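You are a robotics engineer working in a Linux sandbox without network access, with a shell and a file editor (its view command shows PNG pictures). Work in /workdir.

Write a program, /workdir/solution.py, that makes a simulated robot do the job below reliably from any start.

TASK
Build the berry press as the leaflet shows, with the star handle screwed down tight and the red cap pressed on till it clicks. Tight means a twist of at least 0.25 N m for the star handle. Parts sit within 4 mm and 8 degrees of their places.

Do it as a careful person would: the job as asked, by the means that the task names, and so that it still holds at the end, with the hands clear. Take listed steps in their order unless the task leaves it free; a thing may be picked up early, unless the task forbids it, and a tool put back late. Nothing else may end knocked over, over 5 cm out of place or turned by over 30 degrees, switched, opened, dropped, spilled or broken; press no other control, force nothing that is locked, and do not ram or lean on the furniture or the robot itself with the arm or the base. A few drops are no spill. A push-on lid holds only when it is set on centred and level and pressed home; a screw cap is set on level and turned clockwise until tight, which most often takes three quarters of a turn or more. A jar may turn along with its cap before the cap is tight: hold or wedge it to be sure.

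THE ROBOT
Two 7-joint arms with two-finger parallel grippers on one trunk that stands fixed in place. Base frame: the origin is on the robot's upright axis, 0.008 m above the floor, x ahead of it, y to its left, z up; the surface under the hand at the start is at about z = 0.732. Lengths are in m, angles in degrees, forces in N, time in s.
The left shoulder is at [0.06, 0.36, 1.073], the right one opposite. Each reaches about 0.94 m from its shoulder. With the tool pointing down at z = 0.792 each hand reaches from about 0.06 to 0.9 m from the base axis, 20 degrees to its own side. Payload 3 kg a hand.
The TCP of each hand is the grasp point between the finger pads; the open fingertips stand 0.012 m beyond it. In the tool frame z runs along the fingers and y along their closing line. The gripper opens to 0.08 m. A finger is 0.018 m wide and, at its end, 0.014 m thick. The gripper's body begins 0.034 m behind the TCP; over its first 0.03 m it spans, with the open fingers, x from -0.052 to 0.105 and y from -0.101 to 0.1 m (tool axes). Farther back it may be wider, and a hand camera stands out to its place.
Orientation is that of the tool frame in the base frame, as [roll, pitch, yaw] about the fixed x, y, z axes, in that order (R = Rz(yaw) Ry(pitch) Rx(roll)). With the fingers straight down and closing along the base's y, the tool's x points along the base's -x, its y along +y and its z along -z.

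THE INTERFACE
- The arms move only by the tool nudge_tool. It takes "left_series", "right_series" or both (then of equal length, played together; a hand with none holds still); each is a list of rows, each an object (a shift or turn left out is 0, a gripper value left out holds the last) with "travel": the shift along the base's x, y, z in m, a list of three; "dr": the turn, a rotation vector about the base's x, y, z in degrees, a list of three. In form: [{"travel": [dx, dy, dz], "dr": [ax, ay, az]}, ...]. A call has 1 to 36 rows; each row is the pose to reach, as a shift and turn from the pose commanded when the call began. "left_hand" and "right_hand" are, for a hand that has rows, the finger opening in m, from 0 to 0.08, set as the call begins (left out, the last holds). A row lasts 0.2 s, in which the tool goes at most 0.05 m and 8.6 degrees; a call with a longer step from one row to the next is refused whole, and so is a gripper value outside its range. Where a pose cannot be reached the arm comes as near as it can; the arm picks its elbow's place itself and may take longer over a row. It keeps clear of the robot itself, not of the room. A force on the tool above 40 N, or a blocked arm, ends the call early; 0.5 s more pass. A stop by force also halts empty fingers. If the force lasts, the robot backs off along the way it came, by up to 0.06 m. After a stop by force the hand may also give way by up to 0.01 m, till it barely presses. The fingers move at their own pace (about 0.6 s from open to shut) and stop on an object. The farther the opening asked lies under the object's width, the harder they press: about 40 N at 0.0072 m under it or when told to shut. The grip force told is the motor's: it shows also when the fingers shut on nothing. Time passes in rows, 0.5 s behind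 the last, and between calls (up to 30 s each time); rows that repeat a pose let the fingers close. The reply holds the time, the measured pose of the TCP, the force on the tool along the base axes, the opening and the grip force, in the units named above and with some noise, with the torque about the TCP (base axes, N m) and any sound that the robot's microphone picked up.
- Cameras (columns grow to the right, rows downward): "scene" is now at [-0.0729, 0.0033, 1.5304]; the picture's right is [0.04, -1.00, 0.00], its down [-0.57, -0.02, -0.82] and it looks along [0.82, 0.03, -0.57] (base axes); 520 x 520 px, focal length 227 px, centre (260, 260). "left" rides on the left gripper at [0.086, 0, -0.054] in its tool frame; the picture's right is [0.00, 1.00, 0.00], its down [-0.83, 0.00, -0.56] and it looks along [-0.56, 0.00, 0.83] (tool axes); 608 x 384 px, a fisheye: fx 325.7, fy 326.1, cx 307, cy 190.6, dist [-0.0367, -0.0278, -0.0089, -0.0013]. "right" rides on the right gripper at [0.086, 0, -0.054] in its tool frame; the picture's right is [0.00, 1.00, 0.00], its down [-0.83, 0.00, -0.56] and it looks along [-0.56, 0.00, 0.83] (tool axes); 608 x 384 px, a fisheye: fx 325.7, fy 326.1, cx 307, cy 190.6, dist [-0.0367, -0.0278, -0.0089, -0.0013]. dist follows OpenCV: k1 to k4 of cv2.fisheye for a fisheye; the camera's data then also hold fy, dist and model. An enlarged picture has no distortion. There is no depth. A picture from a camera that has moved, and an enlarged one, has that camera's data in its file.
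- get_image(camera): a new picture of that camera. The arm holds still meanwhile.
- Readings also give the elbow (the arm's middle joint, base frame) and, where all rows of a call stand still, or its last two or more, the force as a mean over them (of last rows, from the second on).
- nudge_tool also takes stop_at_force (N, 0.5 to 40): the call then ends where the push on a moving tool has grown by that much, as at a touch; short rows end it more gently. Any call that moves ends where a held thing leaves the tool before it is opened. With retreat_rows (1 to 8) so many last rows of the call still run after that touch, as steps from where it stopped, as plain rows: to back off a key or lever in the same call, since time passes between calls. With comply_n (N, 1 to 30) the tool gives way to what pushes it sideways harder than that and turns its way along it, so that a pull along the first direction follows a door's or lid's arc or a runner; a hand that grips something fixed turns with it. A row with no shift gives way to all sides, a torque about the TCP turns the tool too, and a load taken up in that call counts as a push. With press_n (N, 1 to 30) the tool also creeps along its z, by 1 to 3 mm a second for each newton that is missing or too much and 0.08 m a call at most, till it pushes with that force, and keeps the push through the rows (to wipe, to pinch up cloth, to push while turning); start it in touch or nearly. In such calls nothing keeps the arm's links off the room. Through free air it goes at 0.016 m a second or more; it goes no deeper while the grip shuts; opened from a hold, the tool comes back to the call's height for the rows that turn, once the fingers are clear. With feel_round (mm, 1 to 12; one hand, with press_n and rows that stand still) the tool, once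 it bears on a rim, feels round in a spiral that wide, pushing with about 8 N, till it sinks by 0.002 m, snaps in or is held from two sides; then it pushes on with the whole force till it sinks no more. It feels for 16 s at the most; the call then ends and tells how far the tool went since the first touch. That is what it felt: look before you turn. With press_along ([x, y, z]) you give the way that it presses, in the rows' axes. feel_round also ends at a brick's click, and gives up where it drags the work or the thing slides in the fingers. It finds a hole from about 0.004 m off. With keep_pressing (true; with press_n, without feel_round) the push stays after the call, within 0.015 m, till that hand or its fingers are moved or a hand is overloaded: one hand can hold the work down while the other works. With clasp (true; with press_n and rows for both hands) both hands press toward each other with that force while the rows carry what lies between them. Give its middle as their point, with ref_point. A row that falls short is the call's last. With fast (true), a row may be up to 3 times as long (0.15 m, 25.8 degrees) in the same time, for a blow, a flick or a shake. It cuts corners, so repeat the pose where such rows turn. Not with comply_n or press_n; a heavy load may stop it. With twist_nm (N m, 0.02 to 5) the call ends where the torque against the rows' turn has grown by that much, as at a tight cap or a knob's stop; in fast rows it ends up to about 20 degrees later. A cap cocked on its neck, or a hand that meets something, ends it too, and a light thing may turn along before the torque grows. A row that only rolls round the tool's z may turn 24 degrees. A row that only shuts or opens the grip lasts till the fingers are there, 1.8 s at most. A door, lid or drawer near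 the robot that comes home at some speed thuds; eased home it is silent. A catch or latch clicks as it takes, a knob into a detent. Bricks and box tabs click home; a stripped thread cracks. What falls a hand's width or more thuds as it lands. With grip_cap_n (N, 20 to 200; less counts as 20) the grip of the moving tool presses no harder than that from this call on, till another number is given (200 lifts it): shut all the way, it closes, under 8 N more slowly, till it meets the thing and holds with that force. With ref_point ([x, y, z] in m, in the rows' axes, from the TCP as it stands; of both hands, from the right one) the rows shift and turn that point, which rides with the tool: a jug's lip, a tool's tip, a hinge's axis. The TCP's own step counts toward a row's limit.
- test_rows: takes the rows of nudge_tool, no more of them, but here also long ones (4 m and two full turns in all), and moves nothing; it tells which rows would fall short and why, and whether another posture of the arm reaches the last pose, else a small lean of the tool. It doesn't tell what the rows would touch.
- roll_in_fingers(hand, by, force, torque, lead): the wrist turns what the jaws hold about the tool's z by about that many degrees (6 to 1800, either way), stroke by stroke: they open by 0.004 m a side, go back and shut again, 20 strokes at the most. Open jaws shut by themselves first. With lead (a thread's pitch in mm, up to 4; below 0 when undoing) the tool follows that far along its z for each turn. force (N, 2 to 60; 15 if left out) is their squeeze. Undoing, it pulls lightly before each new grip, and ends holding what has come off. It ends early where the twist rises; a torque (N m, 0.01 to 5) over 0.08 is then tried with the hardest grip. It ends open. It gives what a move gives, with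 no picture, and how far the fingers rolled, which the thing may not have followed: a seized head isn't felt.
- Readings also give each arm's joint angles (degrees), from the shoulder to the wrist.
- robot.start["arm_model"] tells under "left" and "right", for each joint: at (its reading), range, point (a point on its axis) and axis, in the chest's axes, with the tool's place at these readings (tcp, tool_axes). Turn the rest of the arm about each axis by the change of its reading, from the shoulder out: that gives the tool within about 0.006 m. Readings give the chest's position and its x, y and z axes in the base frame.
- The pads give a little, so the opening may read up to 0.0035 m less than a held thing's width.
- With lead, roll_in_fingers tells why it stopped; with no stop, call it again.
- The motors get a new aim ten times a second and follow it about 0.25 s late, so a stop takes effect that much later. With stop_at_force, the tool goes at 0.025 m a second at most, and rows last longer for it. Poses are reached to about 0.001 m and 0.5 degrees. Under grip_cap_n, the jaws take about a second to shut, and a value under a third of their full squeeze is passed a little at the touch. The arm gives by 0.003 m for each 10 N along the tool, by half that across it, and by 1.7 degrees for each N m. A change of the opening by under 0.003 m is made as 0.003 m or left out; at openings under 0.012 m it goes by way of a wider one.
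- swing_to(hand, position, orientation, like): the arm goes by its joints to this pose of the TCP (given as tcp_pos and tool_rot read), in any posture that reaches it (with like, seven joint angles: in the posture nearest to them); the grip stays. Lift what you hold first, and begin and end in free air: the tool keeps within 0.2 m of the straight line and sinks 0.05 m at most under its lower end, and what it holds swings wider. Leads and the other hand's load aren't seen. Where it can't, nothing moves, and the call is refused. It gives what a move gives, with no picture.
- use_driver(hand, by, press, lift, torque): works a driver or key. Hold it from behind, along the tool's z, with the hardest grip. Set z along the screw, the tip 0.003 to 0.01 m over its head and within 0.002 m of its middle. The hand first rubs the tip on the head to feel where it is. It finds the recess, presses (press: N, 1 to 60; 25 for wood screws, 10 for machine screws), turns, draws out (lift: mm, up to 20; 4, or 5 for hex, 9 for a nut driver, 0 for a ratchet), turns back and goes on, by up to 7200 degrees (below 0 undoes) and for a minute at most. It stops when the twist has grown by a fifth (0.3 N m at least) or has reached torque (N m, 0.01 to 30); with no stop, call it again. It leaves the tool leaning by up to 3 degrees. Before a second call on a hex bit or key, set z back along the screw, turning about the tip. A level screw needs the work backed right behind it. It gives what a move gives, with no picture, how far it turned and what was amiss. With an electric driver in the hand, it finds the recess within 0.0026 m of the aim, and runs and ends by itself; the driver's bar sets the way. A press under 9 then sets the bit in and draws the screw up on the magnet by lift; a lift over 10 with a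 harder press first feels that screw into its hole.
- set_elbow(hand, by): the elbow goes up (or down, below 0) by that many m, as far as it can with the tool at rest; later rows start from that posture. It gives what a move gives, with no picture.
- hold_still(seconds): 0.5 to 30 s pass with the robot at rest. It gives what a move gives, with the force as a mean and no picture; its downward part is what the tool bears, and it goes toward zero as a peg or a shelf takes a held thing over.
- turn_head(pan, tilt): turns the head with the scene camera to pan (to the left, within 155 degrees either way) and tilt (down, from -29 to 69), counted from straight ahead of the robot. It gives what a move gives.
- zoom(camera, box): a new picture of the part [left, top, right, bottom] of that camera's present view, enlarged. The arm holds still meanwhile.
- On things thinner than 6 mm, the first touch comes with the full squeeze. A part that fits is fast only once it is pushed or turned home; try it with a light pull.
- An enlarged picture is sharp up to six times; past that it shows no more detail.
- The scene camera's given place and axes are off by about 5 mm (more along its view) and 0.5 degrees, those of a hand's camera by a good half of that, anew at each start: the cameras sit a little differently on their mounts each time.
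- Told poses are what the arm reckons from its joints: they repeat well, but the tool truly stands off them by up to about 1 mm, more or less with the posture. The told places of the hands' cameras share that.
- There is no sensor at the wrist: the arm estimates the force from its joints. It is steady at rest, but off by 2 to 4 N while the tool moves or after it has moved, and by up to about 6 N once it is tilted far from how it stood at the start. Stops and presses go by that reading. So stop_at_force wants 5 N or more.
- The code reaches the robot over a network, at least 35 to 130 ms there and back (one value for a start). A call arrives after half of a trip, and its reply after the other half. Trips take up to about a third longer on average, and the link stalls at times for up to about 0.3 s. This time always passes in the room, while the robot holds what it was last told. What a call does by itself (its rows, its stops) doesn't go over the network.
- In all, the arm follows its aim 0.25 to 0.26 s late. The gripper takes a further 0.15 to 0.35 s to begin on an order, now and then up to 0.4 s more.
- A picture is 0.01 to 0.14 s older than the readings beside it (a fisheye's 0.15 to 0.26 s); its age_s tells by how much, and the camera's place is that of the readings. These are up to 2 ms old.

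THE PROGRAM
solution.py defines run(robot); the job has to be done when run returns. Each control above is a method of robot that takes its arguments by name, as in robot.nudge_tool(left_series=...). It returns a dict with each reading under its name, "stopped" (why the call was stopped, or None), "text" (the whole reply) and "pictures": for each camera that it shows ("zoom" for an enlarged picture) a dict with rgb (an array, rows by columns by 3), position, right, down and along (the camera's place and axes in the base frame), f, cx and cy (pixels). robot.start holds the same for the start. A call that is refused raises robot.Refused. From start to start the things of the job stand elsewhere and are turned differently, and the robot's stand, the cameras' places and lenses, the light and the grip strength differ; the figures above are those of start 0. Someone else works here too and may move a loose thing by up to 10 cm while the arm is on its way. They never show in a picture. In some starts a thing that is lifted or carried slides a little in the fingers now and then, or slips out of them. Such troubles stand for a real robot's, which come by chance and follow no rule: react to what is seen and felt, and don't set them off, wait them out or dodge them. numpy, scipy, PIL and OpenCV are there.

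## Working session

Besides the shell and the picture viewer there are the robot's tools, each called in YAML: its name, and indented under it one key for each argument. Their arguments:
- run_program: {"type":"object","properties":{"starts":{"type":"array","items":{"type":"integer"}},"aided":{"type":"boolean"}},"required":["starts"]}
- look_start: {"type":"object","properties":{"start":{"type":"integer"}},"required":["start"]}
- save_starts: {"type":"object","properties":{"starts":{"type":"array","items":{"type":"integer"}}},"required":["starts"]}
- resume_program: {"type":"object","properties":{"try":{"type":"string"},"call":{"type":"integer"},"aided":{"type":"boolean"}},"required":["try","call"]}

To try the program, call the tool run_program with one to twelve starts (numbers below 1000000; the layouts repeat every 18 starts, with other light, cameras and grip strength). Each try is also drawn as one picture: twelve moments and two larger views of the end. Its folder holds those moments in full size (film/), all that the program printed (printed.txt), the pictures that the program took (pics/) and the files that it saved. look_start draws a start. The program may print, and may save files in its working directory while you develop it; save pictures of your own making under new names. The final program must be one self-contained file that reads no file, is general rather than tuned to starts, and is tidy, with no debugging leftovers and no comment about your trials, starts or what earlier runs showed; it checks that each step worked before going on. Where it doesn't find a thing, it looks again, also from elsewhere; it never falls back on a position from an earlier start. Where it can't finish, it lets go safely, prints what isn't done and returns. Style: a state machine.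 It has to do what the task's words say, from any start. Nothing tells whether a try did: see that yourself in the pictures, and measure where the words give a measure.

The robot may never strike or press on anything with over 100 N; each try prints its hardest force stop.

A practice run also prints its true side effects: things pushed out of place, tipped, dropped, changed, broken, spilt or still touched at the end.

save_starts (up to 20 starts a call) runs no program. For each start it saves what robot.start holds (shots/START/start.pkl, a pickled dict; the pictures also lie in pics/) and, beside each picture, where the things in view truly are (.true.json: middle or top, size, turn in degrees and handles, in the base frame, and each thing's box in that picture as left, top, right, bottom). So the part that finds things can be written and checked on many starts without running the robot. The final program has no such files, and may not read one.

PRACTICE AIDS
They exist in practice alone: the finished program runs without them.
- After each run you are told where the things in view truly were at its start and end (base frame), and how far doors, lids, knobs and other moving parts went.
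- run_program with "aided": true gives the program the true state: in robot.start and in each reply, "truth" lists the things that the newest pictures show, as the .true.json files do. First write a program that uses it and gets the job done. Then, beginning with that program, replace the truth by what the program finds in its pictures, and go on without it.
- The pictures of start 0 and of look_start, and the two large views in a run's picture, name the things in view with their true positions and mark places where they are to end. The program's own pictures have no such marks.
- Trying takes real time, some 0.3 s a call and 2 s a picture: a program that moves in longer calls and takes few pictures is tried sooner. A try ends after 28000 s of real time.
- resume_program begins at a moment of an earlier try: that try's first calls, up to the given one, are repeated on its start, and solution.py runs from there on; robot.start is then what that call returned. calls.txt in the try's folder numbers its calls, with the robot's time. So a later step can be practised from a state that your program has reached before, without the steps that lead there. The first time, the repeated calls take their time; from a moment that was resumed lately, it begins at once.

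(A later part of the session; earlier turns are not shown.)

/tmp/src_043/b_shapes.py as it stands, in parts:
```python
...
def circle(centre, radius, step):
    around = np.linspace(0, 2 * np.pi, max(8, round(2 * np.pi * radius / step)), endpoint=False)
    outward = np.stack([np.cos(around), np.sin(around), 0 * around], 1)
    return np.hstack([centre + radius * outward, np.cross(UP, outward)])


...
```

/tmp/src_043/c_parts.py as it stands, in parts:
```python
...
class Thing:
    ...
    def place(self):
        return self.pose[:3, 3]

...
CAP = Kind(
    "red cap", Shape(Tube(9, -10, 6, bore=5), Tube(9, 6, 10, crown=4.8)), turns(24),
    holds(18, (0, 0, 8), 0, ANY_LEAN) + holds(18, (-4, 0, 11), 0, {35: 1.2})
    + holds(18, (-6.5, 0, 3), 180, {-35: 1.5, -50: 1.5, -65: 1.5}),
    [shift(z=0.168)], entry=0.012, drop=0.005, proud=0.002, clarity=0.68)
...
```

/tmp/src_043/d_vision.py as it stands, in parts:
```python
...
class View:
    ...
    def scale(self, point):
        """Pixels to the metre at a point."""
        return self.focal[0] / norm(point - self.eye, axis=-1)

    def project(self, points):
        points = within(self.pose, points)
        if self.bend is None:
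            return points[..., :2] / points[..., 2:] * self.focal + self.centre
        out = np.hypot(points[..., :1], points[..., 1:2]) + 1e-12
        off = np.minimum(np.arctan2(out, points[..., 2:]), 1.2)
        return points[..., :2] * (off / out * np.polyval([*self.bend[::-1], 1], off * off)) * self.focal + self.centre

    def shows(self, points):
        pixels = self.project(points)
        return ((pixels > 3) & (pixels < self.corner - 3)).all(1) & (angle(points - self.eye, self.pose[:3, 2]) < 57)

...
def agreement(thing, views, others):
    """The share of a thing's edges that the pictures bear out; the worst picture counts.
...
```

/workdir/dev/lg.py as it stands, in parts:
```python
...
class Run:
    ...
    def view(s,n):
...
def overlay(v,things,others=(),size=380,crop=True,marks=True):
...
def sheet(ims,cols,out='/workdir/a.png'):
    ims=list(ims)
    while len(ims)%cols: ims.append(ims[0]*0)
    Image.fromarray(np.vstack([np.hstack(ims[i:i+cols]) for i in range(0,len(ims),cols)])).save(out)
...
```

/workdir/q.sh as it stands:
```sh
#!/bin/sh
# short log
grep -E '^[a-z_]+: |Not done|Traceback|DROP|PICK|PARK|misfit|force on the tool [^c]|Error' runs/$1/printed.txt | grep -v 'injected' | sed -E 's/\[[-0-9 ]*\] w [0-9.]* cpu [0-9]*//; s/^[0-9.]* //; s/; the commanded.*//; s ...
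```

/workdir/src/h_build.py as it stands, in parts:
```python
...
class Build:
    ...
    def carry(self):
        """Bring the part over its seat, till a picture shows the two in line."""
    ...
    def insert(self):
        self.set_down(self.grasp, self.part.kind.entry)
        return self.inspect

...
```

run_program:
  starts: [28,22,47,7,15,16,17,11]
  aided: true

```text
start 28: the program ran to its end; ended at 2959 s after 1161 calls; force stops 0; side effects: none; picture: runs/045_start28/film.png
truly, at the start (base frame, m): berry press pan middle [0.633, 0.034, 0.834], turned 3.0 degrees; oak stave middle [0.721, 0.168, 0.794], turned -92.0 degrees; oak stave middle [0.723, 0.22, 0.794], turned -92.0 degrees; oak stave middle [0.725, 0.272, 0.794], turned -92.0 degrees; oak stave middle [0.727, 0.324, 0.794], turned -92.0 degrees; oak stave middle [0.622, 0.172, 0.794], turned -92.0 degrees; oak stave middle [0.623, 0.224, 0.794], turned -92.0 degrees; oak stave middle [0.625, 0.276, 0.794], turned -92.0 degrees; oak stave middle [0.627, 0.328, 0.794], turned -92.0 degrees; basket hoop middle [0.715, -0.157, 0.758], turned -92.0 degrees; pressing plate middle [0.699, -0.333, 0.77], turned 52.0 degrees; spacer block middle [0.56, -0.159, 0.771], turned -15.0 degrees; thrust washer middle [0.541, -0.298, 0.754], turned -4.0 degrees; star handle middle [0.529, -0.373, 0.752], turned -157.0 degrees; spindle cap middle [0.523, 0.256, 0.748], turned 87.0 degrees; press parts board middle [0.666, 0.025, 0.751], turned -92.0 degrees
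truly, at the end (base frame, m): berry press pan middle [0.633, 0.033, 0.834], turned 3.0 degrees; oak stave middle [0.678, 0.048, 0.806], turned -177.0 degrees; oak stave middle [0.597, 0.076, 0.806], turned 138.0 degrees; oak stave middle [0.663, 0.08, 0.806], turned 48.0 degrees; oak stave middle [0.63, 0.092, 0.806], turned 93.0 degrees; oak stave middle [0.586, 0.043, 0.806], turned -177.0 degrees; oak stave middle [0.665, 0.015, 0.806], turned -42.0 degrees; oak stave middle [0.601, 0.011, 0.806], turned 48.0 degrees; oak stave middle [0.634, 0.0, 0.806], turned 93.0 degrees; basket hoop middle [0.632, 0.045, 0.824], turned -38.0 degrees; pressing plate middle [0.632, 0.045, 0.8], turned 100.0 degrees; spacer block middle [0.632, 0.046, 0.843], turned -24.0 degrees; thrust washer middle [0.632, 0.045, 0.869], turned 135.0 degrees; star handle middle [0.632, 0.045, 0.886], turned -73.0 degrees; spindle cap middle [0.523, 0.256, 0.748], turned 87.0 degrees

start 22: the program ran to its end; ended at 1842 s after 740 calls; force stops 0; side effects: none; picture: runs/045_start22/film.png
truly, at the start (base frame, m): berry press pan middle [0.785, -0.056, 0.826], turned -93.0 degrees; oak stave middle [0.85, 0.086, 0.786], turned -93.0 degrees; oak stave middle [0.853, 0.138, 0.786], turned -93.0 degrees; oak stave middle [0.856, 0.189, 0.786], turned -93.0 degrees; oak stave middle [0.859, 0.241, 0.786], turned -93.0 degrees; oak stave middle [0.751, 0.091, 0.786], turned -93.0 degrees; oak stave middle [0.754, 0.143, 0.786], turned -93.0 degrees; oak stave middle [0.757, 0.195, 0.786], turned -93.0 degrees; oak stave middle [0.76, 0.247, 0.786], turned -93.0 degrees; basket hoop middle [0.837, -0.239, 0.75], turned -93.0 degrees; pressing plate middle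 [0.813, -0.463, 0.759], turned -163.0 degrees; spacer block middle [0.685, -0.216, 0.763], turned 57.0 degrees; thrust washer middle [0.667, -0.392, 0.746], turned 107.0 degrees; star handle middle [0.734, -0.355, 0.753], turned -172.0 degrees
truly, at the end (base frame, m): berry press pan middle [0.716, -0.032, 0.826], turned -75.0 degrees; oak stave middle [0.738, -0.071, 0.798], turned -75.0 degrees; oak stave middle [0.683, -0.041, 0.798], turned -165.0 degrees; oak stave middle [0.704, -0.068, 0.798], turned -120.0 degrees; oak stave middle [0.751, 0.011, 0.798], turned -120.0 degrees; oak stave middle [0.772, -0.017, 0.798], turned 15.0 degrees; oak stave middle [0.687, -0.005, 0.798], turned 150.0 degrees; oak stave middle [0.715, 0.016, 0.798], turned -75.0 degrees; oak stave middle [0.767, -0.052, 0.798], turned -32.0 degrees; basket hoop middle [0.727, -0.027, 0.816], turned -95.0 degrees; pressing plate middle [0.727, -0.029, 0.792], turned -120.0 degrees; spacer block middle [0.728, -0.028, 0.835], turned 59.0 degrees; thrust washer middle [0.727, -0.029, 0.862], turned 107.0 degrees; star handle middle [0.727, -0.029, 0.879], turned -151.0 degrees; spindle cap middle [0.727, -0.029, 0.909], turned -4.0 degrees

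start 47: the program ran to its end; ended at 1496 s after 686 calls; force stops 0; side effects: none; picture: runs/045_start47/film.png
truly, at the start (base frame, m): berry press pan middle [0.835, 0.017, 0.835], turned -174.0 degrees; oak stave middle [0.851, 0.165, 0.795], turned -88.0 degrees; oak stave middle [0.849, 0.217, 0.795], turned -88.0 degrees; oak stave middle [0.846, 0.269, 0.795], turned -88.0 degrees; oak stave middle [0.844, 0.321, 0.795], turned -88.0 degrees; oak stave middle [0.751, 0.161, 0.795], turned -88.0 degrees; oak stave middle [0.749, 0.213, 0.795], turned -88.0 degrees; oak stave middle [0.747, 0.265, 0.795], turned -88.0 degrees; oak stave middle [0.744, 0.317, 0.795], turned -88.0 degrees; basket hoop middle [0.899, -0.165, 0.759], turned 94.0 degrees; pressing plate middle [0.91, -0.373, 0.771], turned 24.0 degrees; spacer block middle [0.722, -0.141, 0.772], turned 99.0 degrees; thrust washer middle [0.675, -0.072, 0.753], turned 124.0 degrees; star handle middle [0.684, -0.385, 0.754], turned 87.0 degrees; spindle cap middle [0.936, 0.295, 0.751], turned 54.0 degrees; press parts board middle [0.806, 0.018, 0.753], turned -88.0 degrees
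truly, at the end (base frame, m): berry press pan middle [0.727, 0.059, 0.835], turned -175.0 degrees; oak stave middle [0.682, 0.042, 0.807], turned 5.0 degrees; oak stave middle [0.758, 0.082, 0.807], turned -130.0 degrees; oak stave middle [0.692, 0.077, 0.808], turned 140.0 degrees; oak stave middle [0.698, 0.011, 0.807], turned -130.0 degrees; oak stave middle [0.732, 0.001, 0.807], turned -85.0 degrees; oak stave middle [0.764, 0.017, 0.807], turned -40.0 degrees; oak stave middle [0.773, 0.051, 0.807], turned -175.0 degrees; oak stave middle [0.724, 0.093, 0.807], turned -85.0 degrees; basket hoop middle [0.728, 0.047, 0.825], turned 99.0 degrees; pressing plate middle [0.727, 0.047, 0.801], turned 17.0 degrees; spacer block middle [0.728, 0.048, 0.844], turned 150.0 degrees; thrust washer middle [0.728, 0.047, 0.871], turned -54.0 degrees; star handle middle [0.728, 0.047, 0.888], turned -133.0 degrees; spindle cap middle [0.728, 0.047, 0.919], turned 62.0 degrees

start 7: the program ran to its end; ended at 1049 s after 504 calls; force stops 0; side effects: none; picture: runs/045_start7/film.png
truly, at the start (base frame, m): berry press pan middle [0.703, -0.126, 0.835], turned -96.0 degrees; oak stave middle [0.775, 0.013, 0.795], turned -96.0 degrees; oak stave middle [0.78, 0.064, 0.795], turned -96.0 degrees; oak stave middle [0.786, 0.116, 0.795], turned -96.0 degrees; oak stave middle [0.791, 0.168, 0.795], turned -96.0 degrees; oak stave middle [0.675, 0.023, 0.795], turned -96.0 degrees; oak stave middle [0.681, 0.075, 0.795], turned -96.0 degrees; oak stave middle [0.686, 0.127, 0.795], turned -96.0 degrees; oak stave middle [0.692, 0.178, 0.795], turned -96.0 degrees; basket hoop middle [0.752, -0.345, 0.759], turned -40.0 degrees; pressing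 plate middle [0.739, -0.493, 0.771], turned -138.0 degrees; spacer block middle [0.619, -0.309, 0.772], turned -61.0 degrees; thrust washer middle [0.563, -0.373, 0.755], turned 103.0 degrees; star handle middle [0.571, -0.487, 0.762], turned 106.0 degrees; spindle cap middle [0.622, 0.256, 0.76], turned -2.0 degrees; press parts board middle [0.71, -0.126, 0.753], turned -96.0 degrees
truly, at the end (base frame, m): berry press pan middle [0.628, -0.095, 0.835], turned -100.0 degrees; oak stave middle [0.685, -0.105, 0.807], turned 170.0 degrees; oak stave middle [0.667, -0.134, 0.807], turned -55.0 degrees; oak stave middle [0.602, -0.123, 0.807], turned -145.0 degrees; oak stave middle [0.648, -0.051, 0.807], turned -100.0 degrees; oak stave middle [0.613, -0.059, 0.807], turned 125.0 degrees; oak stave middle [0.632, -0.142, 0.807], turned -99.0 degrees; oak stave middle [0.594, -0.089, 0.807], turned 170.0 degrees; oak stave middle [0.678, -0.07, 0.807], turned -145.0 degrees; basket hoop middle [0.64, -0.097, 0.825], turned -19.0 degrees; pressing plate middle [0.64, -0.096, 0.801], turned -133.0 degrees; spacer block middle [0.64, -0.097, 0.844], turned -7.0 degrees; thrust washer middle [0.641, -0.096, 0.871], turned -176.0 degrees; star handle middle [0.64, -0.097, 0.888], turned -178.0 degrees; spindle cap middle [0.64, -0.097, 0.919], turned 4.0 degrees

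start 15: the program ran to its end; ended at 982 s after 484 calls; force stops 0; side effects: none; picture: runs/045_start15/film.png
truly, at the start (base frame, m): berry press pan middle [0.619, 0.06, 0.832], turned -90.0 degrees; oak stave middle [0.716, 0.211, 0.792], turned -83.0 degrees; oak stave middle [0.71, 0.262, 0.792], turned -83.0 degrees; oak stave middle [0.704, 0.314, 0.792], turned -83.0 degrees; oak stave middle [0.698, 0.366, 0.792], turned -83.0 degrees; oak stave middle [0.617, 0.199, 0.792], turned -83.0 degrees; oak stave middle [0.611, 0.251, 0.792], turned -83.0 degrees; oak stave middle [0.604, 0.302, 0.792], turned -83.0 degrees; oak stave middle [0.598, 0.354, 0.792], turned -83.0 degrees; basket hoop middle [0.759, -0.112, 0.756], turned -83.0 degrees; pressing plate middle [0.77, -0.278, 0.768], turned -63.0 degrees; spacer block middle [0.669, -0.349, 0.766], turned 121.0 degrees; thrust washer middle [0.602, -0.184, 0.752], turned 47.0 degrees; star handle middle [0.608, -0.107, 0.759], turned 138.0 degrees; spindle cap middle [0.565, 0.394, 0.757], turned 89.0 degrees; press parts board middle [0.683, 0.061, 0.75], turned -83.0 degrees
truly, at the end (base frame, m): berry press pan middle [0.619, 0.06, 0.832], turned -90.0 degrees; oak stave middle [0.585, 0.06, 0.804], turned 180.0 degrees; oak stave middle [0.664, 0.093, 0.804], turned -135.0 degrees; oak stave middle [0.631, 0.106, 0.804], turned -90.0 degrees; oak stave middle [0.598, 0.092, 0.804], turned -45.0 degrees; oak stave middle [0.676, 0.06, 0.804], turned 0.0 degrees; oak stave middle [0.599, 0.027, 0.804], turned -135.0 degrees; oak stave middle [0.664, 0.027, 0.804], turned -45.0 degrees; oak stave middle [0.631, 0.013, 0.804], turned 90.0 degrees; basket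 hoop middle [0.63, 0.059, 0.823], turned -34.0 degrees; pressing plate middle [0.63, 0.06, 0.798], turned -52.0 degrees; spacer block middle [0.631, 0.06, 0.841], turned -148.0 degrees; thrust washer middle [0.631, 0.06, 0.868], turned 46.0 degrees; star handle middle [0.631, 0.06, 0.885], turned 130.0 degrees; spindle cap middle [0.631, 0.06, 0.916], turned 80.0 degrees

start 16: the program ran to its end; ended at 1051 s after 519 calls; force stops 0; side effects: none; picture: runs/045_start16/film.png
truly, at the start (base frame, m): berry press pan middle [0.692, -0.057, 0.83], turned -89.0 degrees; oak stave middle [0.745, 0.089, 0.79], turned -89.0 degrees; oak stave middle [0.744, 0.141, 0.79], turned -89.0 degrees; oak stave middle [0.743, 0.193, 0.79], turned -89.0 degrees; oak stave middle [0.742, 0.245, 0.79], turned -89.0 degrees; oak stave middle [0.645, 0.087, 0.79], turned -89.0 degrees; oak stave middle [0.644, 0.139, 0.79], turned -89.0 degrees; oak stave middle [0.643, 0.191, 0.79], turned -89.0 degrees; oak stave middle [0.642, 0.243, 0.79], turned -89.0 degrees; basket hoop middle [0.763, -0.264, 0.754], turned 124.0 degrees; pressing plate middle [0.798, -0.45, 0.765], turned 82.0 degrees; spacer block middle [0.587, 0.06, 0.767], turned 4.0 degrees; thrust washer middle [0.568, -0.259, 0.747], turned -72.0 degrees; star handle middle [0.685, -0.462, 0.749], turned 5.0 degrees; press parts board middle [0.699, -0.057, 0.748], turned -89.0 degrees
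truly, at the end (base frame, m): berry press pan middle [0.643, -0.06, 0.83], turned -88.0 degrees; oak stave middle [0.624, -0.094, 0.802], turned -133.0 degrees; oak stave middle [0.621, -0.029, 0.802], turned 137.0 degrees; oak stave middle [0.653, -0.014, 0.802], turned -88.0 degrees; oak stave middle [0.686, -0.026, 0.802], turned -133.0 degrees; oak stave middle [0.611, -0.062, 0.802], turned 2.0 degrees; oak stave middle [0.689, -0.092, 0.802], turned 137.0 degrees; oak stave middle [0.701, -0.058, 0.802], turned 2.0 degrees; oak stave middle [0.657, -0.106, 0.802], turned 92.0 degrees; basket hoop middle [0.656, -0.06, 0.821], turned 159.0 degrees; pressing plate middle [0.656, -0.061, 0.796], turned 112.0 degrees; spacer block middle [0.656, -0.059, 0.839], turned 5.0 degrees; thrust washer middle [0.655, -0.06, 0.866], turned -144.0 degrees; star handle middle [0.655, -0.06, 0.883], turned 77.0 degrees; spindle cap middle [0.655, -0.06, 0.913], turned -92.0 degrees

start 17: the program ran to its end; ended at 972 s after 484 calls; force stops 0; side effects: none; picture: runs/045_start17/film.png
truly, at the start (base frame, m): berry press pan middle [0.68, 0.157, 0.843], turned 77.0 degrees; oak stave middle [0.749, 0.309, 0.803], turned -85.0 degrees; oak stave middle [0.745, 0.361, 0.803], turned -85.0 degrees; oak stave middle [0.74, 0.413, 0.803], turned -85.0 degrees; oak stave middle [0.735, 0.465, 0.803], turned -85.0 degrees; oak stave middle [0.65, 0.301, 0.803], turned -85.0 degrees; oak stave middle [0.645, 0.352, 0.803], turned -85.0 degrees; oak stave middle [0.64, 0.404, 0.803], turned -85.0 degrees; oak stave middle [0.636, 0.456, 0.803], turned -85.0 degrees; basket hoop middle [0.783, -0.014, 0.767], turned -85.0 degrees; pressing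 plate middle [0.775, -0.137, 0.779], turned -72.0 degrees; spacer block middle [0.61, -0.12, 0.78], turned 101.0 degrees; thrust washer middle [0.73, -0.265, 0.754], turned -171.0 degrees; star handle middle [0.664, -0.193, 0.77], turned -166.0 degrees; spindle cap middle [0.666, 0.501, 0.768], turned -107.0 degrees
truly, at the end (base frame, m): berry press pan middle [0.68, 0.157, 0.843], turned 77.0 degrees; oak stave middle [0.623, 0.17, 0.815], turned 167.0 degrees; oak stave middle [0.644, 0.198, 0.816], turned 122.0 degrees; oak stave middle [0.678, 0.204, 0.816], turned 77.0 degrees; oak stave middle [0.707, 0.184, 0.815], turned -147.0 degrees; oak stave middle [0.713, 0.15, 0.815], turned -13.0 degrees; oak stave middle [0.692, 0.12, 0.815], turned -58.0 degrees; oak stave middle [0.658, 0.115, 0.815], turned -103.0 degrees; oak stave middle [0.629, 0.136, 0.815], turned 32.0 degrees; basket hoop middle [0.668, 0.158, 0.834], turned -50.0 degrees; pressing plate middle [0.667, 0.159, 0.809], turned 35.0 degrees; spacer block middle [0.667, 0.16, 0.852], turned 163.0 degrees; thrust washer middle [0.668, 0.16, 0.879], turned -168.0 degrees; star handle middle [0.668, 0.16, 0.896], turned 57.0 degrees; spindle cap middle [0.668, 0.16, 0.927], turned -105.0 degrees

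start 11: the program ran to its end; ended at 1158 s after 566 calls; force stops 0; side effects: none; picture: runs/045_start11/film.png
truly, at the start (base frame, m): berry press pan middle [0.687, -0.039, 0.841], turned -174.0 degrees; oak stave middle [0.703, 0.109, 0.801], turned -88.0 degrees; oak stave middle [0.701, 0.161, 0.801], turned -88.0 degrees; oak stave middle [0.699, 0.213, 0.801], turned -88.0 degrees; oak stave middle [0.696, 0.265, 0.801], turned -88.0 degrees; oak stave middle [0.603, 0.105, 0.801], turned -88.0 degrees; oak stave middle [0.601, 0.157, 0.801], turned -88.0 degrees; oak stave middle [0.599, 0.209, 0.801], turned -88.0 degrees; oak stave middle [0.597, 0.261, 0.801], turned -88.0 degrees; basket hoop middle [0.751, -0.221, 0.765], turned 94.0 degrees; pressing plate middle [0.762, -0.429, 0.777], turned 24.0 degrees; spacer block middle [0.574, -0.197, 0.778], turned 99.0 degrees; thrust washer middle [0.528, -0.128, 0.758], turned 124.0 degrees; star handle middle [0.536, -0.441, 0.76], turned 87.0 degrees; spindle cap middle [0.788, 0.239, 0.757], turned 54.0 degrees; press parts board middle [0.658, -0.038, 0.759], turned -88.0 degrees
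truly, at the end (base frame, m): berry press pan middle [0.664, -0.03, 0.841], turned -174.0 degrees; oak stave middle [0.711, -0.037, 0.813], turned -174.0 degrees; oak stave middle [0.629, -0.012, 0.813], turned 140.0 degrees; oak stave middle [0.661, 0.004, 0.813], turned -84.0 degrees; oak stave middle [0.694, -0.006, 0.813], turned -129.0 degrees; oak stave middle [0.619, -0.047, 0.813], turned 5.0 degrees; oak stave middle [0.701, -0.071, 0.813], turned -39.0 degrees; oak stave middle [0.635, -0.078, 0.813], turned 51.0 degrees; oak stave middle [0.67, -0.088, 0.813], turned 96.0 degrees; basket hoop middle [0.666, -0.043, 0.831], turned 99.0 degrees; pressing plate middle [0.665, -0.041, 0.807], turned 61.0 degrees; spacer block middle [0.665, -0.041, 0.85], turned 89.0 degrees; thrust washer middle [0.664, -0.041, 0.877], turned 43.0 degrees; star handle middle [0.665, -0.042, 0.894], turned 170.0 degrees; spindle cap middle [0.665, -0.042, 0.924], turned 62.0 degrees
```

```bash
cd /workdir; for s in 28 22 47 7 15 16 17 11; do echo == $s; ./q.sh 045_start$s | grep -v -E 'PICK|^OK|PARK'; done; grep -n -A60 'APPROACH red cap' runs/045_start28/printed.txt | sed 's/ *$//' | cut -c1-170 | head -50
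```

```text
== 28
2 carry: the spacer is not in the fingers
approach: the red cap is not where it should be
7 find: the red cap is not to be seen
2 approach: the red cap is not where it should be
Not done: red cap
== 22
arrange: the pan is still out of reach
carry: the left hand did not arrive: the held thing left the tool
2 approach: the stave is not where it should be
park: the stave needs another grip
== 47
arrange: the pan is still out of reach
carry: the left hand did not arrive: the held thing left the tool
carry: the stave is not in the fingers
carry: the right hand did not arrive: the held thing left the tool
drag: the red cap had to be slid into the open
== 7
== 15
== 16
settle: the hands do not both get to the hoop
== 17
== 11
2 approach: the star handle is not where it should be
278:946.3 # 470 APPROACH red cap r [ 19  46  24  69 -18  69 -65] w 0.0795 cpu 120
279-      #473 fit cap v1 q0.63 moved [ 0.7  1.9 -2.9] [-41.7  -2.    3.1] tilt 25/90 err [ 0.4  1.5 -0.2]
280-approach: the red cap is not where it should be
281-954.9 # 473 RECOVER red cap r [ 24  51  32  98 -19  28 -76] w 0.0795 cpu 122
282-958.0 # 475 FIND red cap r [ 22  46  35 100 -17  32 -76] w 0.0795 cpu 122
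283-      #495 fit cap v2 q0.56 moved [ 0.4 -1.1  3. ] [-1.3 -1.3  1.8] tilt 106/90 err [88.7 20.5 13.4]
284-      #503 fit cap v2 q0.68 moved [-0.3 -2.   1.1] [ 0.1  0.3 -2.2] tilt 90/90 err [-0.7  0.6  1.2]
285-      #503 fit cap v2 q0.59 moved [-0.6  2.  -0.8] [ -3.4 -11.1   1.9] tilt 25/90 err [-1.2 -1.   2.2]
286-      #503 fit cap v2 q0.59 moved [1.7 1.9 0.7] [ 6.4 -0.8  1.1] tilt 96/90 err [ 1.2 -1.1  0.8]
287-      #503 fit cap v2 q0.57 moved [-2.7 -1.8  0.7] [0.  7.3 0.7] tilt 97/90 err [2.4 0.5 0.8]
288-      #503 fit cap v2 q0.63 moved [-0.  -2.   0.4] [-0.2 10.  19.6] tilt 96/90 err [-0.4  0.6  1.8]
289-      #527 fit cap v2 q0.55 moved [-0.2 -0.3  0.9] [-7.1 -0.6 -5.6] tilt 83/90 err [216.1  66.6  10. ]
290-    1169.5 # 545 set_elbow [] [0.7448, -0.2023, 0.9293] [-2.8, -1.7, 3.2] 0.0795
291-find: the red cap is not to be seen
292-1214.1 # 561 RECOVER red cap r [-28  28  10 109  68  55  53] w 0.0795 cpu 222
293-1225.8 # 563 FIND red cap r [-28  23  10 110  66  58  58] w 0.0795 cpu 222
294-      #583 fit cap v2 q0.57 moved [-0.4 -2.  -0.8] [-0.7  3.3  0.7] tilt 117/90 err [-0.8  0.5  1.1]
295-      #583 fit cap v2 q0.59 moved [-0.9  2.7 -2.9] [ 3.7 -5.8  2.5] tilt 25/90 err [-1.5 -0.3  1.3]
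296-      #591 fit cap v2 q0.59 moved [-0.5  0.9 -1.8] [-9.2 -9.7 -2.1] tilt 9/90 err [-0.9  0.6  0.9]
297-      #591 fit cap v2 q0.58 moved [ 0.1 -1.7  1. ] [0.3 1.4 7.9] tilt 89/90 err [-0.3  0.9  1.1]
298-      #591 fit cap v2 q0.56 moved [ 0.  -2.2  0.4] [ 3.1 -0.2 -5.2] tilt 120/90 err [-0.4  0.3  2.2]
299-      #599 fit cap v2 q0.55 moved [ 2.3  1.3 -0.9] [-0.2  8.8 -7.7] tilt 99/90 err [ 1.7 -1.7 -0.8]
300-      #599 fit cap v2 q0.57 moved [ 1.3 -1.9  1.5] [ 0.1 -0.2  5.4] tilt 105/90 err [0.9 0.7 2.8]
301-      #615 fit cap v2 q0.58 moved [-0.4 -0.4 -3.6] [ 2.4 -1.1 -3.1] tilt 103/90 err [215.9  66.5   6.7]
302-      #615 fit cap v2 q0.69 moved [-0.4  0.8 -3. ] [-4.6 -0.4  0. ] tilt 5/90 err [215.9  67.6   7.1]
303-find: the red cap is not to be seen
304-1452.2 # 641 RECOVER red cap r [ -14   20    4  122  -77   -6 -112] w 0.0795 cpu 322
305-1464.1 # 643 FIND red cap r [ -34   15   27  128  -53    0 -138] w 0.0795 cpu 322
306-      #663 fit cap v2 q0.56 moved [-0.4  1.7 -2.8] [-15.2 -10.6  -2.3] tilt 7/90 err [-0.7  1.4 -0.1]
307-      #663 fit cap v2 q0.68 moved [ 0.1 -2.2 -0.4] [ 0.8 13.1  1.8] tilt 92/90 err [-0.2  0.4  1. ]
308-      #663 fit cap v2 q0.67 moved [ 0.4 -2.  -0.4] [  1.4 -15.3   3.6] tilt 90/90 err [-0.   0.5  2. ]
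309-      #663 fit cap v2 q0.58 moved [-0.  -2.1 -1.3] [-4.8 -1.1  0. ] tilt 20/90 err [-0.4  0.5  1.8]
310-      #663 fit cap v2 q0.61 moved [ 1.   1.3 -4.7] [-1.8 -8.3  8.3] tilt 98/90 err [90.9 72.3 15.4]
311-      #671 fit cap v2 q0.56 moved [ 1.7  0.8 -5.8] [-5.8 -1.4  3.2] tilt 66/90 err [ 1.1 -2.1 -1.9]
312-      #671 fit cap v2 q0.55 moved [0.3 3.1 0.8] [ -0.6   1.2 -11. ] tilt 89/90 err [-0.2  0.1  0.9]
313-      #679 fit cap v2 q0.59 moved [-1.5  1.8 -0.3] [  0.1 -13.5   8.2] tilt 103/90 err [-2.1 -1.2 -0.2]
314-      #679 fit cap v2 q0.66 moved [ 0.8 -1.6 -1. ] [ 1.6 -2.6  1.2] tilt 42/90 err [0.5 0.9 3.5]
315-      #679 fit cap v2 q0.65 moved [-0.4  1.1 -2.2] [ 0.8 -1.1  0.4] tilt 136/90 err [-1.  -1.9 -0.5]
316-      #679 fit cap v2 q0.63 moved [ 1.4 -0.9  0.2] [-1.2  2.4  3.7] tilt 103/90 err [91.4 75.6 10.6]
317-      #679 fit cap v2 q0.58 moved [1.1 2.6 0.4] [1.  0.4 3. ] tilt 106/90 err [ 0.5 -0.3  1.7]
318-    1629.1 # 698 set_elbow [] [0.42, -0.4998, 1.0699] [1.1, -1.7, 1.4] 0.0795
319-    1636.5 # 702 set_elbow [] [0.4529, -0.016, 0.9286] [3.7, -0.3, 2.3] 0.0795
320-      #705 fit cap v2 q0.62 moved [-2.3 -0.4  4.8] [-0.6  0.1 -0.5] tilt 91/90 err [ 119.5 -298.6   13.9]
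321-find: the red cap is not to be seen
322-1698.7 # 723 RECOVER red cap r [   0   19   -4  132  -23  -11 -160] w 0.0795 cpu 426
323-1710.4 # 725 FIND red cap r [ -13   12    9  132  -24   -4 -161] w 0.0795 cpu 426
324-      #745 fit cap v2 q0.59 moved [-0.2 -2.  -0.2] [-0.2 -0.6  6.3] tilt 91/90 err [-0.5  0.6 -0.1]
325-      #745 fit cap v2 q0.56 moved [-0.3  1.2 -5.1] [-1.  -2.4  3.5] tilt 107/90 err [ 86.2 -32.   16.3]
326-      #753 fit cap v2 q0.58 moved [-0.1  0.3  0.9] [-10.   -0.    1.4] tilt 55/90 err [-0.7 -2.7  5.4]
327-      #759 fit cap v2 q0.63 moved [ 2.5 -0.2 -0.9] [-1.6  3.2  0. ] tilt 4/90 err [92.4 70.8  9.2]
```

```bash
cd /workdir; export OMP_NUM_THREADS=1 OPENBLAS_NUM_THREADS=1; cat > /tmp/a.py <<'E'
import sys;sys.path.insert(0,'dev')
from lg import *
R=Run('045_start28');ims=[];raw=[]
for n in (473,503,663):
    F=[f for f in R.fits if f['n']==n and norm(f['pose'][:3,3]-[0.523,0.256,0.748])<.01];f=max(F,key=lambda f:f['q'])
    for k in f['views']:
        v=R.view(k);t=Thing(CAP.shape,f['pose']);ims.append(overlay(v,[t],size=300));raw.append(overlay(v,[t],size=300,marks=False));print(n,k,v.scale(t.place),agreement(t,[v],[]),f['pose'][:3,2])
sheet(raw+ims,5)
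E
python /tmp/a.py
```

```text
473 473 2297.866735537761 0.63312250692024 [0.04 0.42 0.9 ]
503 499 1154.6034631105917 0.7810399686836419 [-1.    0.04  0.  ]
503 503 979.8998560405345 0.6814208915049201 [-1.    0.04  0.  ]
663 659 1101.2766583478829 0.7339099120485414 [-1.    0.08 -0.03]
663 663 1090.6305166763896 0.680498169051293 [-1.    0.08 -0.03]
```

View /workdir/a.png

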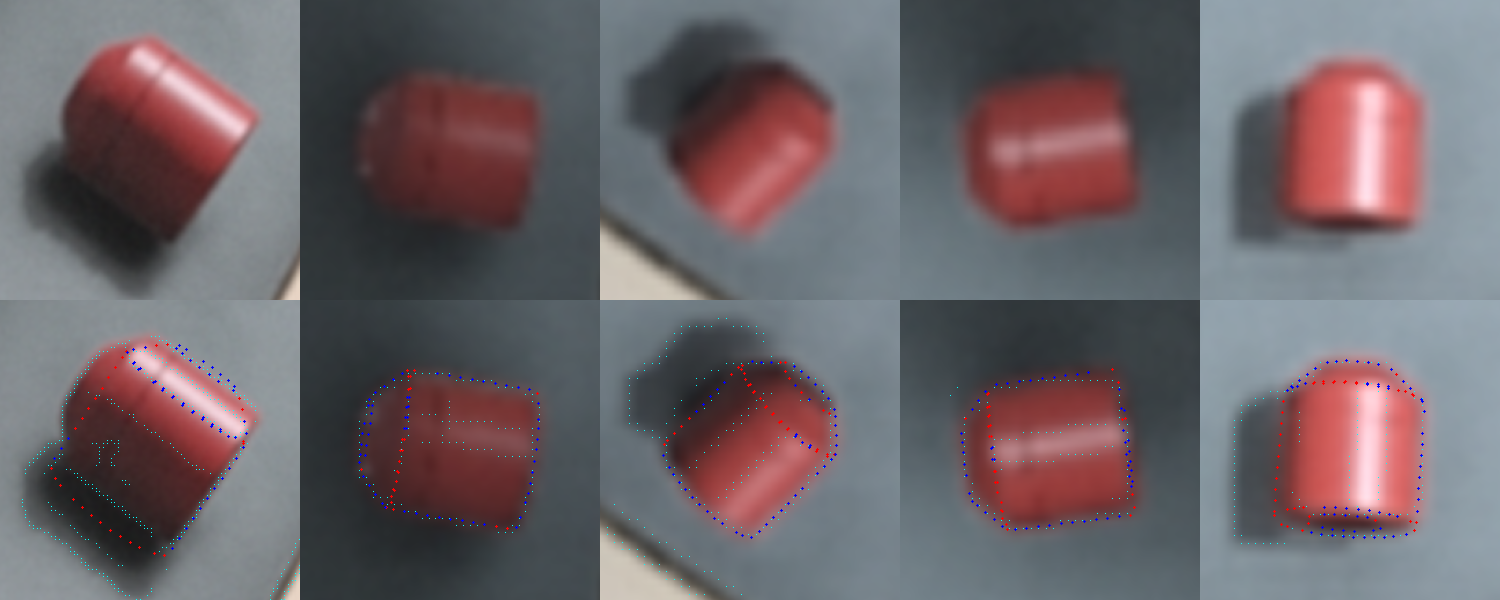

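```bash
cd /workdir; export OMP_NUM_THREADS=1 OPENBLAS_NUM_THREADS=1; cat > /tmp/a.py <<'E'
import sys;sys.path.insert(0,'dev')
from lg import *
ims=[];raw=[]
for r in sorted(glob.glob('runs/04[05]*'))+sorted(glob.glob('runs/03[678]*')):
    try: R=Run(r[5:])
    except Exception: continue
    F=[f for f in R.fits if f['name']=='red cap' and f['state']=='approach' and len(f['views'])==2]
    if not F: continue
    f=F[0];o=[]
    zo=max(k for k,l in R.log.items() if l['state']=='calibrate' and 'zoom' in l['file'])
    for k in f['views']+[zo]:
        v=R.view(k);t=Thing(CAP.shape,f['pose'])
        im=cv2.blur(v.rgb.astype(np.float32),(5,5));red=(im[...,0]+im[...,2]-2*im[...,1])/(im.sum(2)+30)
        p=v.project(carry(t.pose,.5*CAP.shape.skin)).round().astype(int)
        if not v.shows(t.place[None])[0]: continue
        m=np.ones(red.shape,np.uint8);cv2.circle(m,tuple(v.project(t.place).round().astype(int).tolist()),int(.03*v.scale(t.place)),0,-1)
        o.append(np.r_[np.percentile(red[p[:,1],p[:,0]],[10,50]),np.percentile(red[m>0],[90,99.9])].round(2))
        if k!=zo and len(ims)<6 and '045' in r: ims.append(overlay(v,[t],size=250));raw.append(overlay(v,[t],size=250,marks=False))
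    T=[t for t in R.log[f['n']]['truth'] if 'cap' in t['name']]
    print(r[5:],f"{f['q']:.2f}",*o,T[0]['size'] if T else '')
sheet(raw+ims,6)
E
python /tmp/a.py
```

```text
040_start204 0.98 [ 0.17  0.22 -0.    0.02] [ 0.18  0.22 -0.01  0.02] [0.05 0.18 0.03 0.2 ] [0.018, 0.018, 0.02]
040_start211 0.96 [0.19 0.23 0.   0.03] [0.19 0.23 0.   0.06] [0.   0.01 0.04 0.2 ] [0.018, 0.018, 0.02]
045_start11 0.95 [0.22 0.25 0.01 0.17] [0.17 0.2  0.01 0.03] [0.01 0.02 0.01 0.2 ] [0.018, 0.018, 0.02]
045_start15 0.97 [ 0.17  0.22 -0.03  0.02] [ 0.19  0.24 -0.04  0.02] [-0.05  0.15 -0.04  0.14] [0.018, 0.018, 0.02]
045_start16 0.96 [ 0.2   0.21 -0.05  0.07] [ 0.14  0.22 -0.05  0.06] [ 0.02  0.06 -0.03  0.14] [0.018, 0.018, 0.02]
045_start17 0.97 [ 0.18  0.22 -0.03  0.02] [ 0.2   0.24 -0.03  0.02] [-0.06  0.09 -0.04  0.18] [0.018, 0.018, 0.02]
045_start22 0.95 [ 0.15  0.18 -0.01  0.07] [ 0.15  0.19 -0.    0.07] [-0.01  0.02 -0.    0.15] [0.018, 0.018, 0.02]
045_start47 0.97 [0.31 0.35 0.01 0.03] [0.24 0.25 0.   0.02] [0.1  0.1  0.03 0.27] [0.018, 0.018, 0.02]
045_start7 0.91 [0.23 0.3  0.04 0.13] [0.28 0.31 0.03 0.15] [-0.01  0.17 -0.04  0.18] [0.018, 0.018, 0.02]
036_start182 0.94 [0.31 0.36 0.01 0.03] [0.22 0.25 0.01 0.05] [0.02 0.04 0.03 0.19] [0.018, 0.018, 0.02]
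036_start183 0.98 [ 0.18  0.27 -0.    0.03] [ 0.23  0.3  -0.    0.13] [0.02 0.02 0.01 0.14] [0.018, 0.018, 0.02]
036_start185 0.92 [ 0.06  0.23 -0.02  0.03] [ 0.17  0.18 -0.02  0.03] [0.   0.05 0.02 0.2 ] [0.018, 0.018, 0.02]
038_start191 0.88 [ 0.16  0.21 -0.02  0.22] [ 0.16  0.22 -0.01  0.2 ] [0.04 0.04 0.03 0.26] [0.018, 0.018, 0.02]
```

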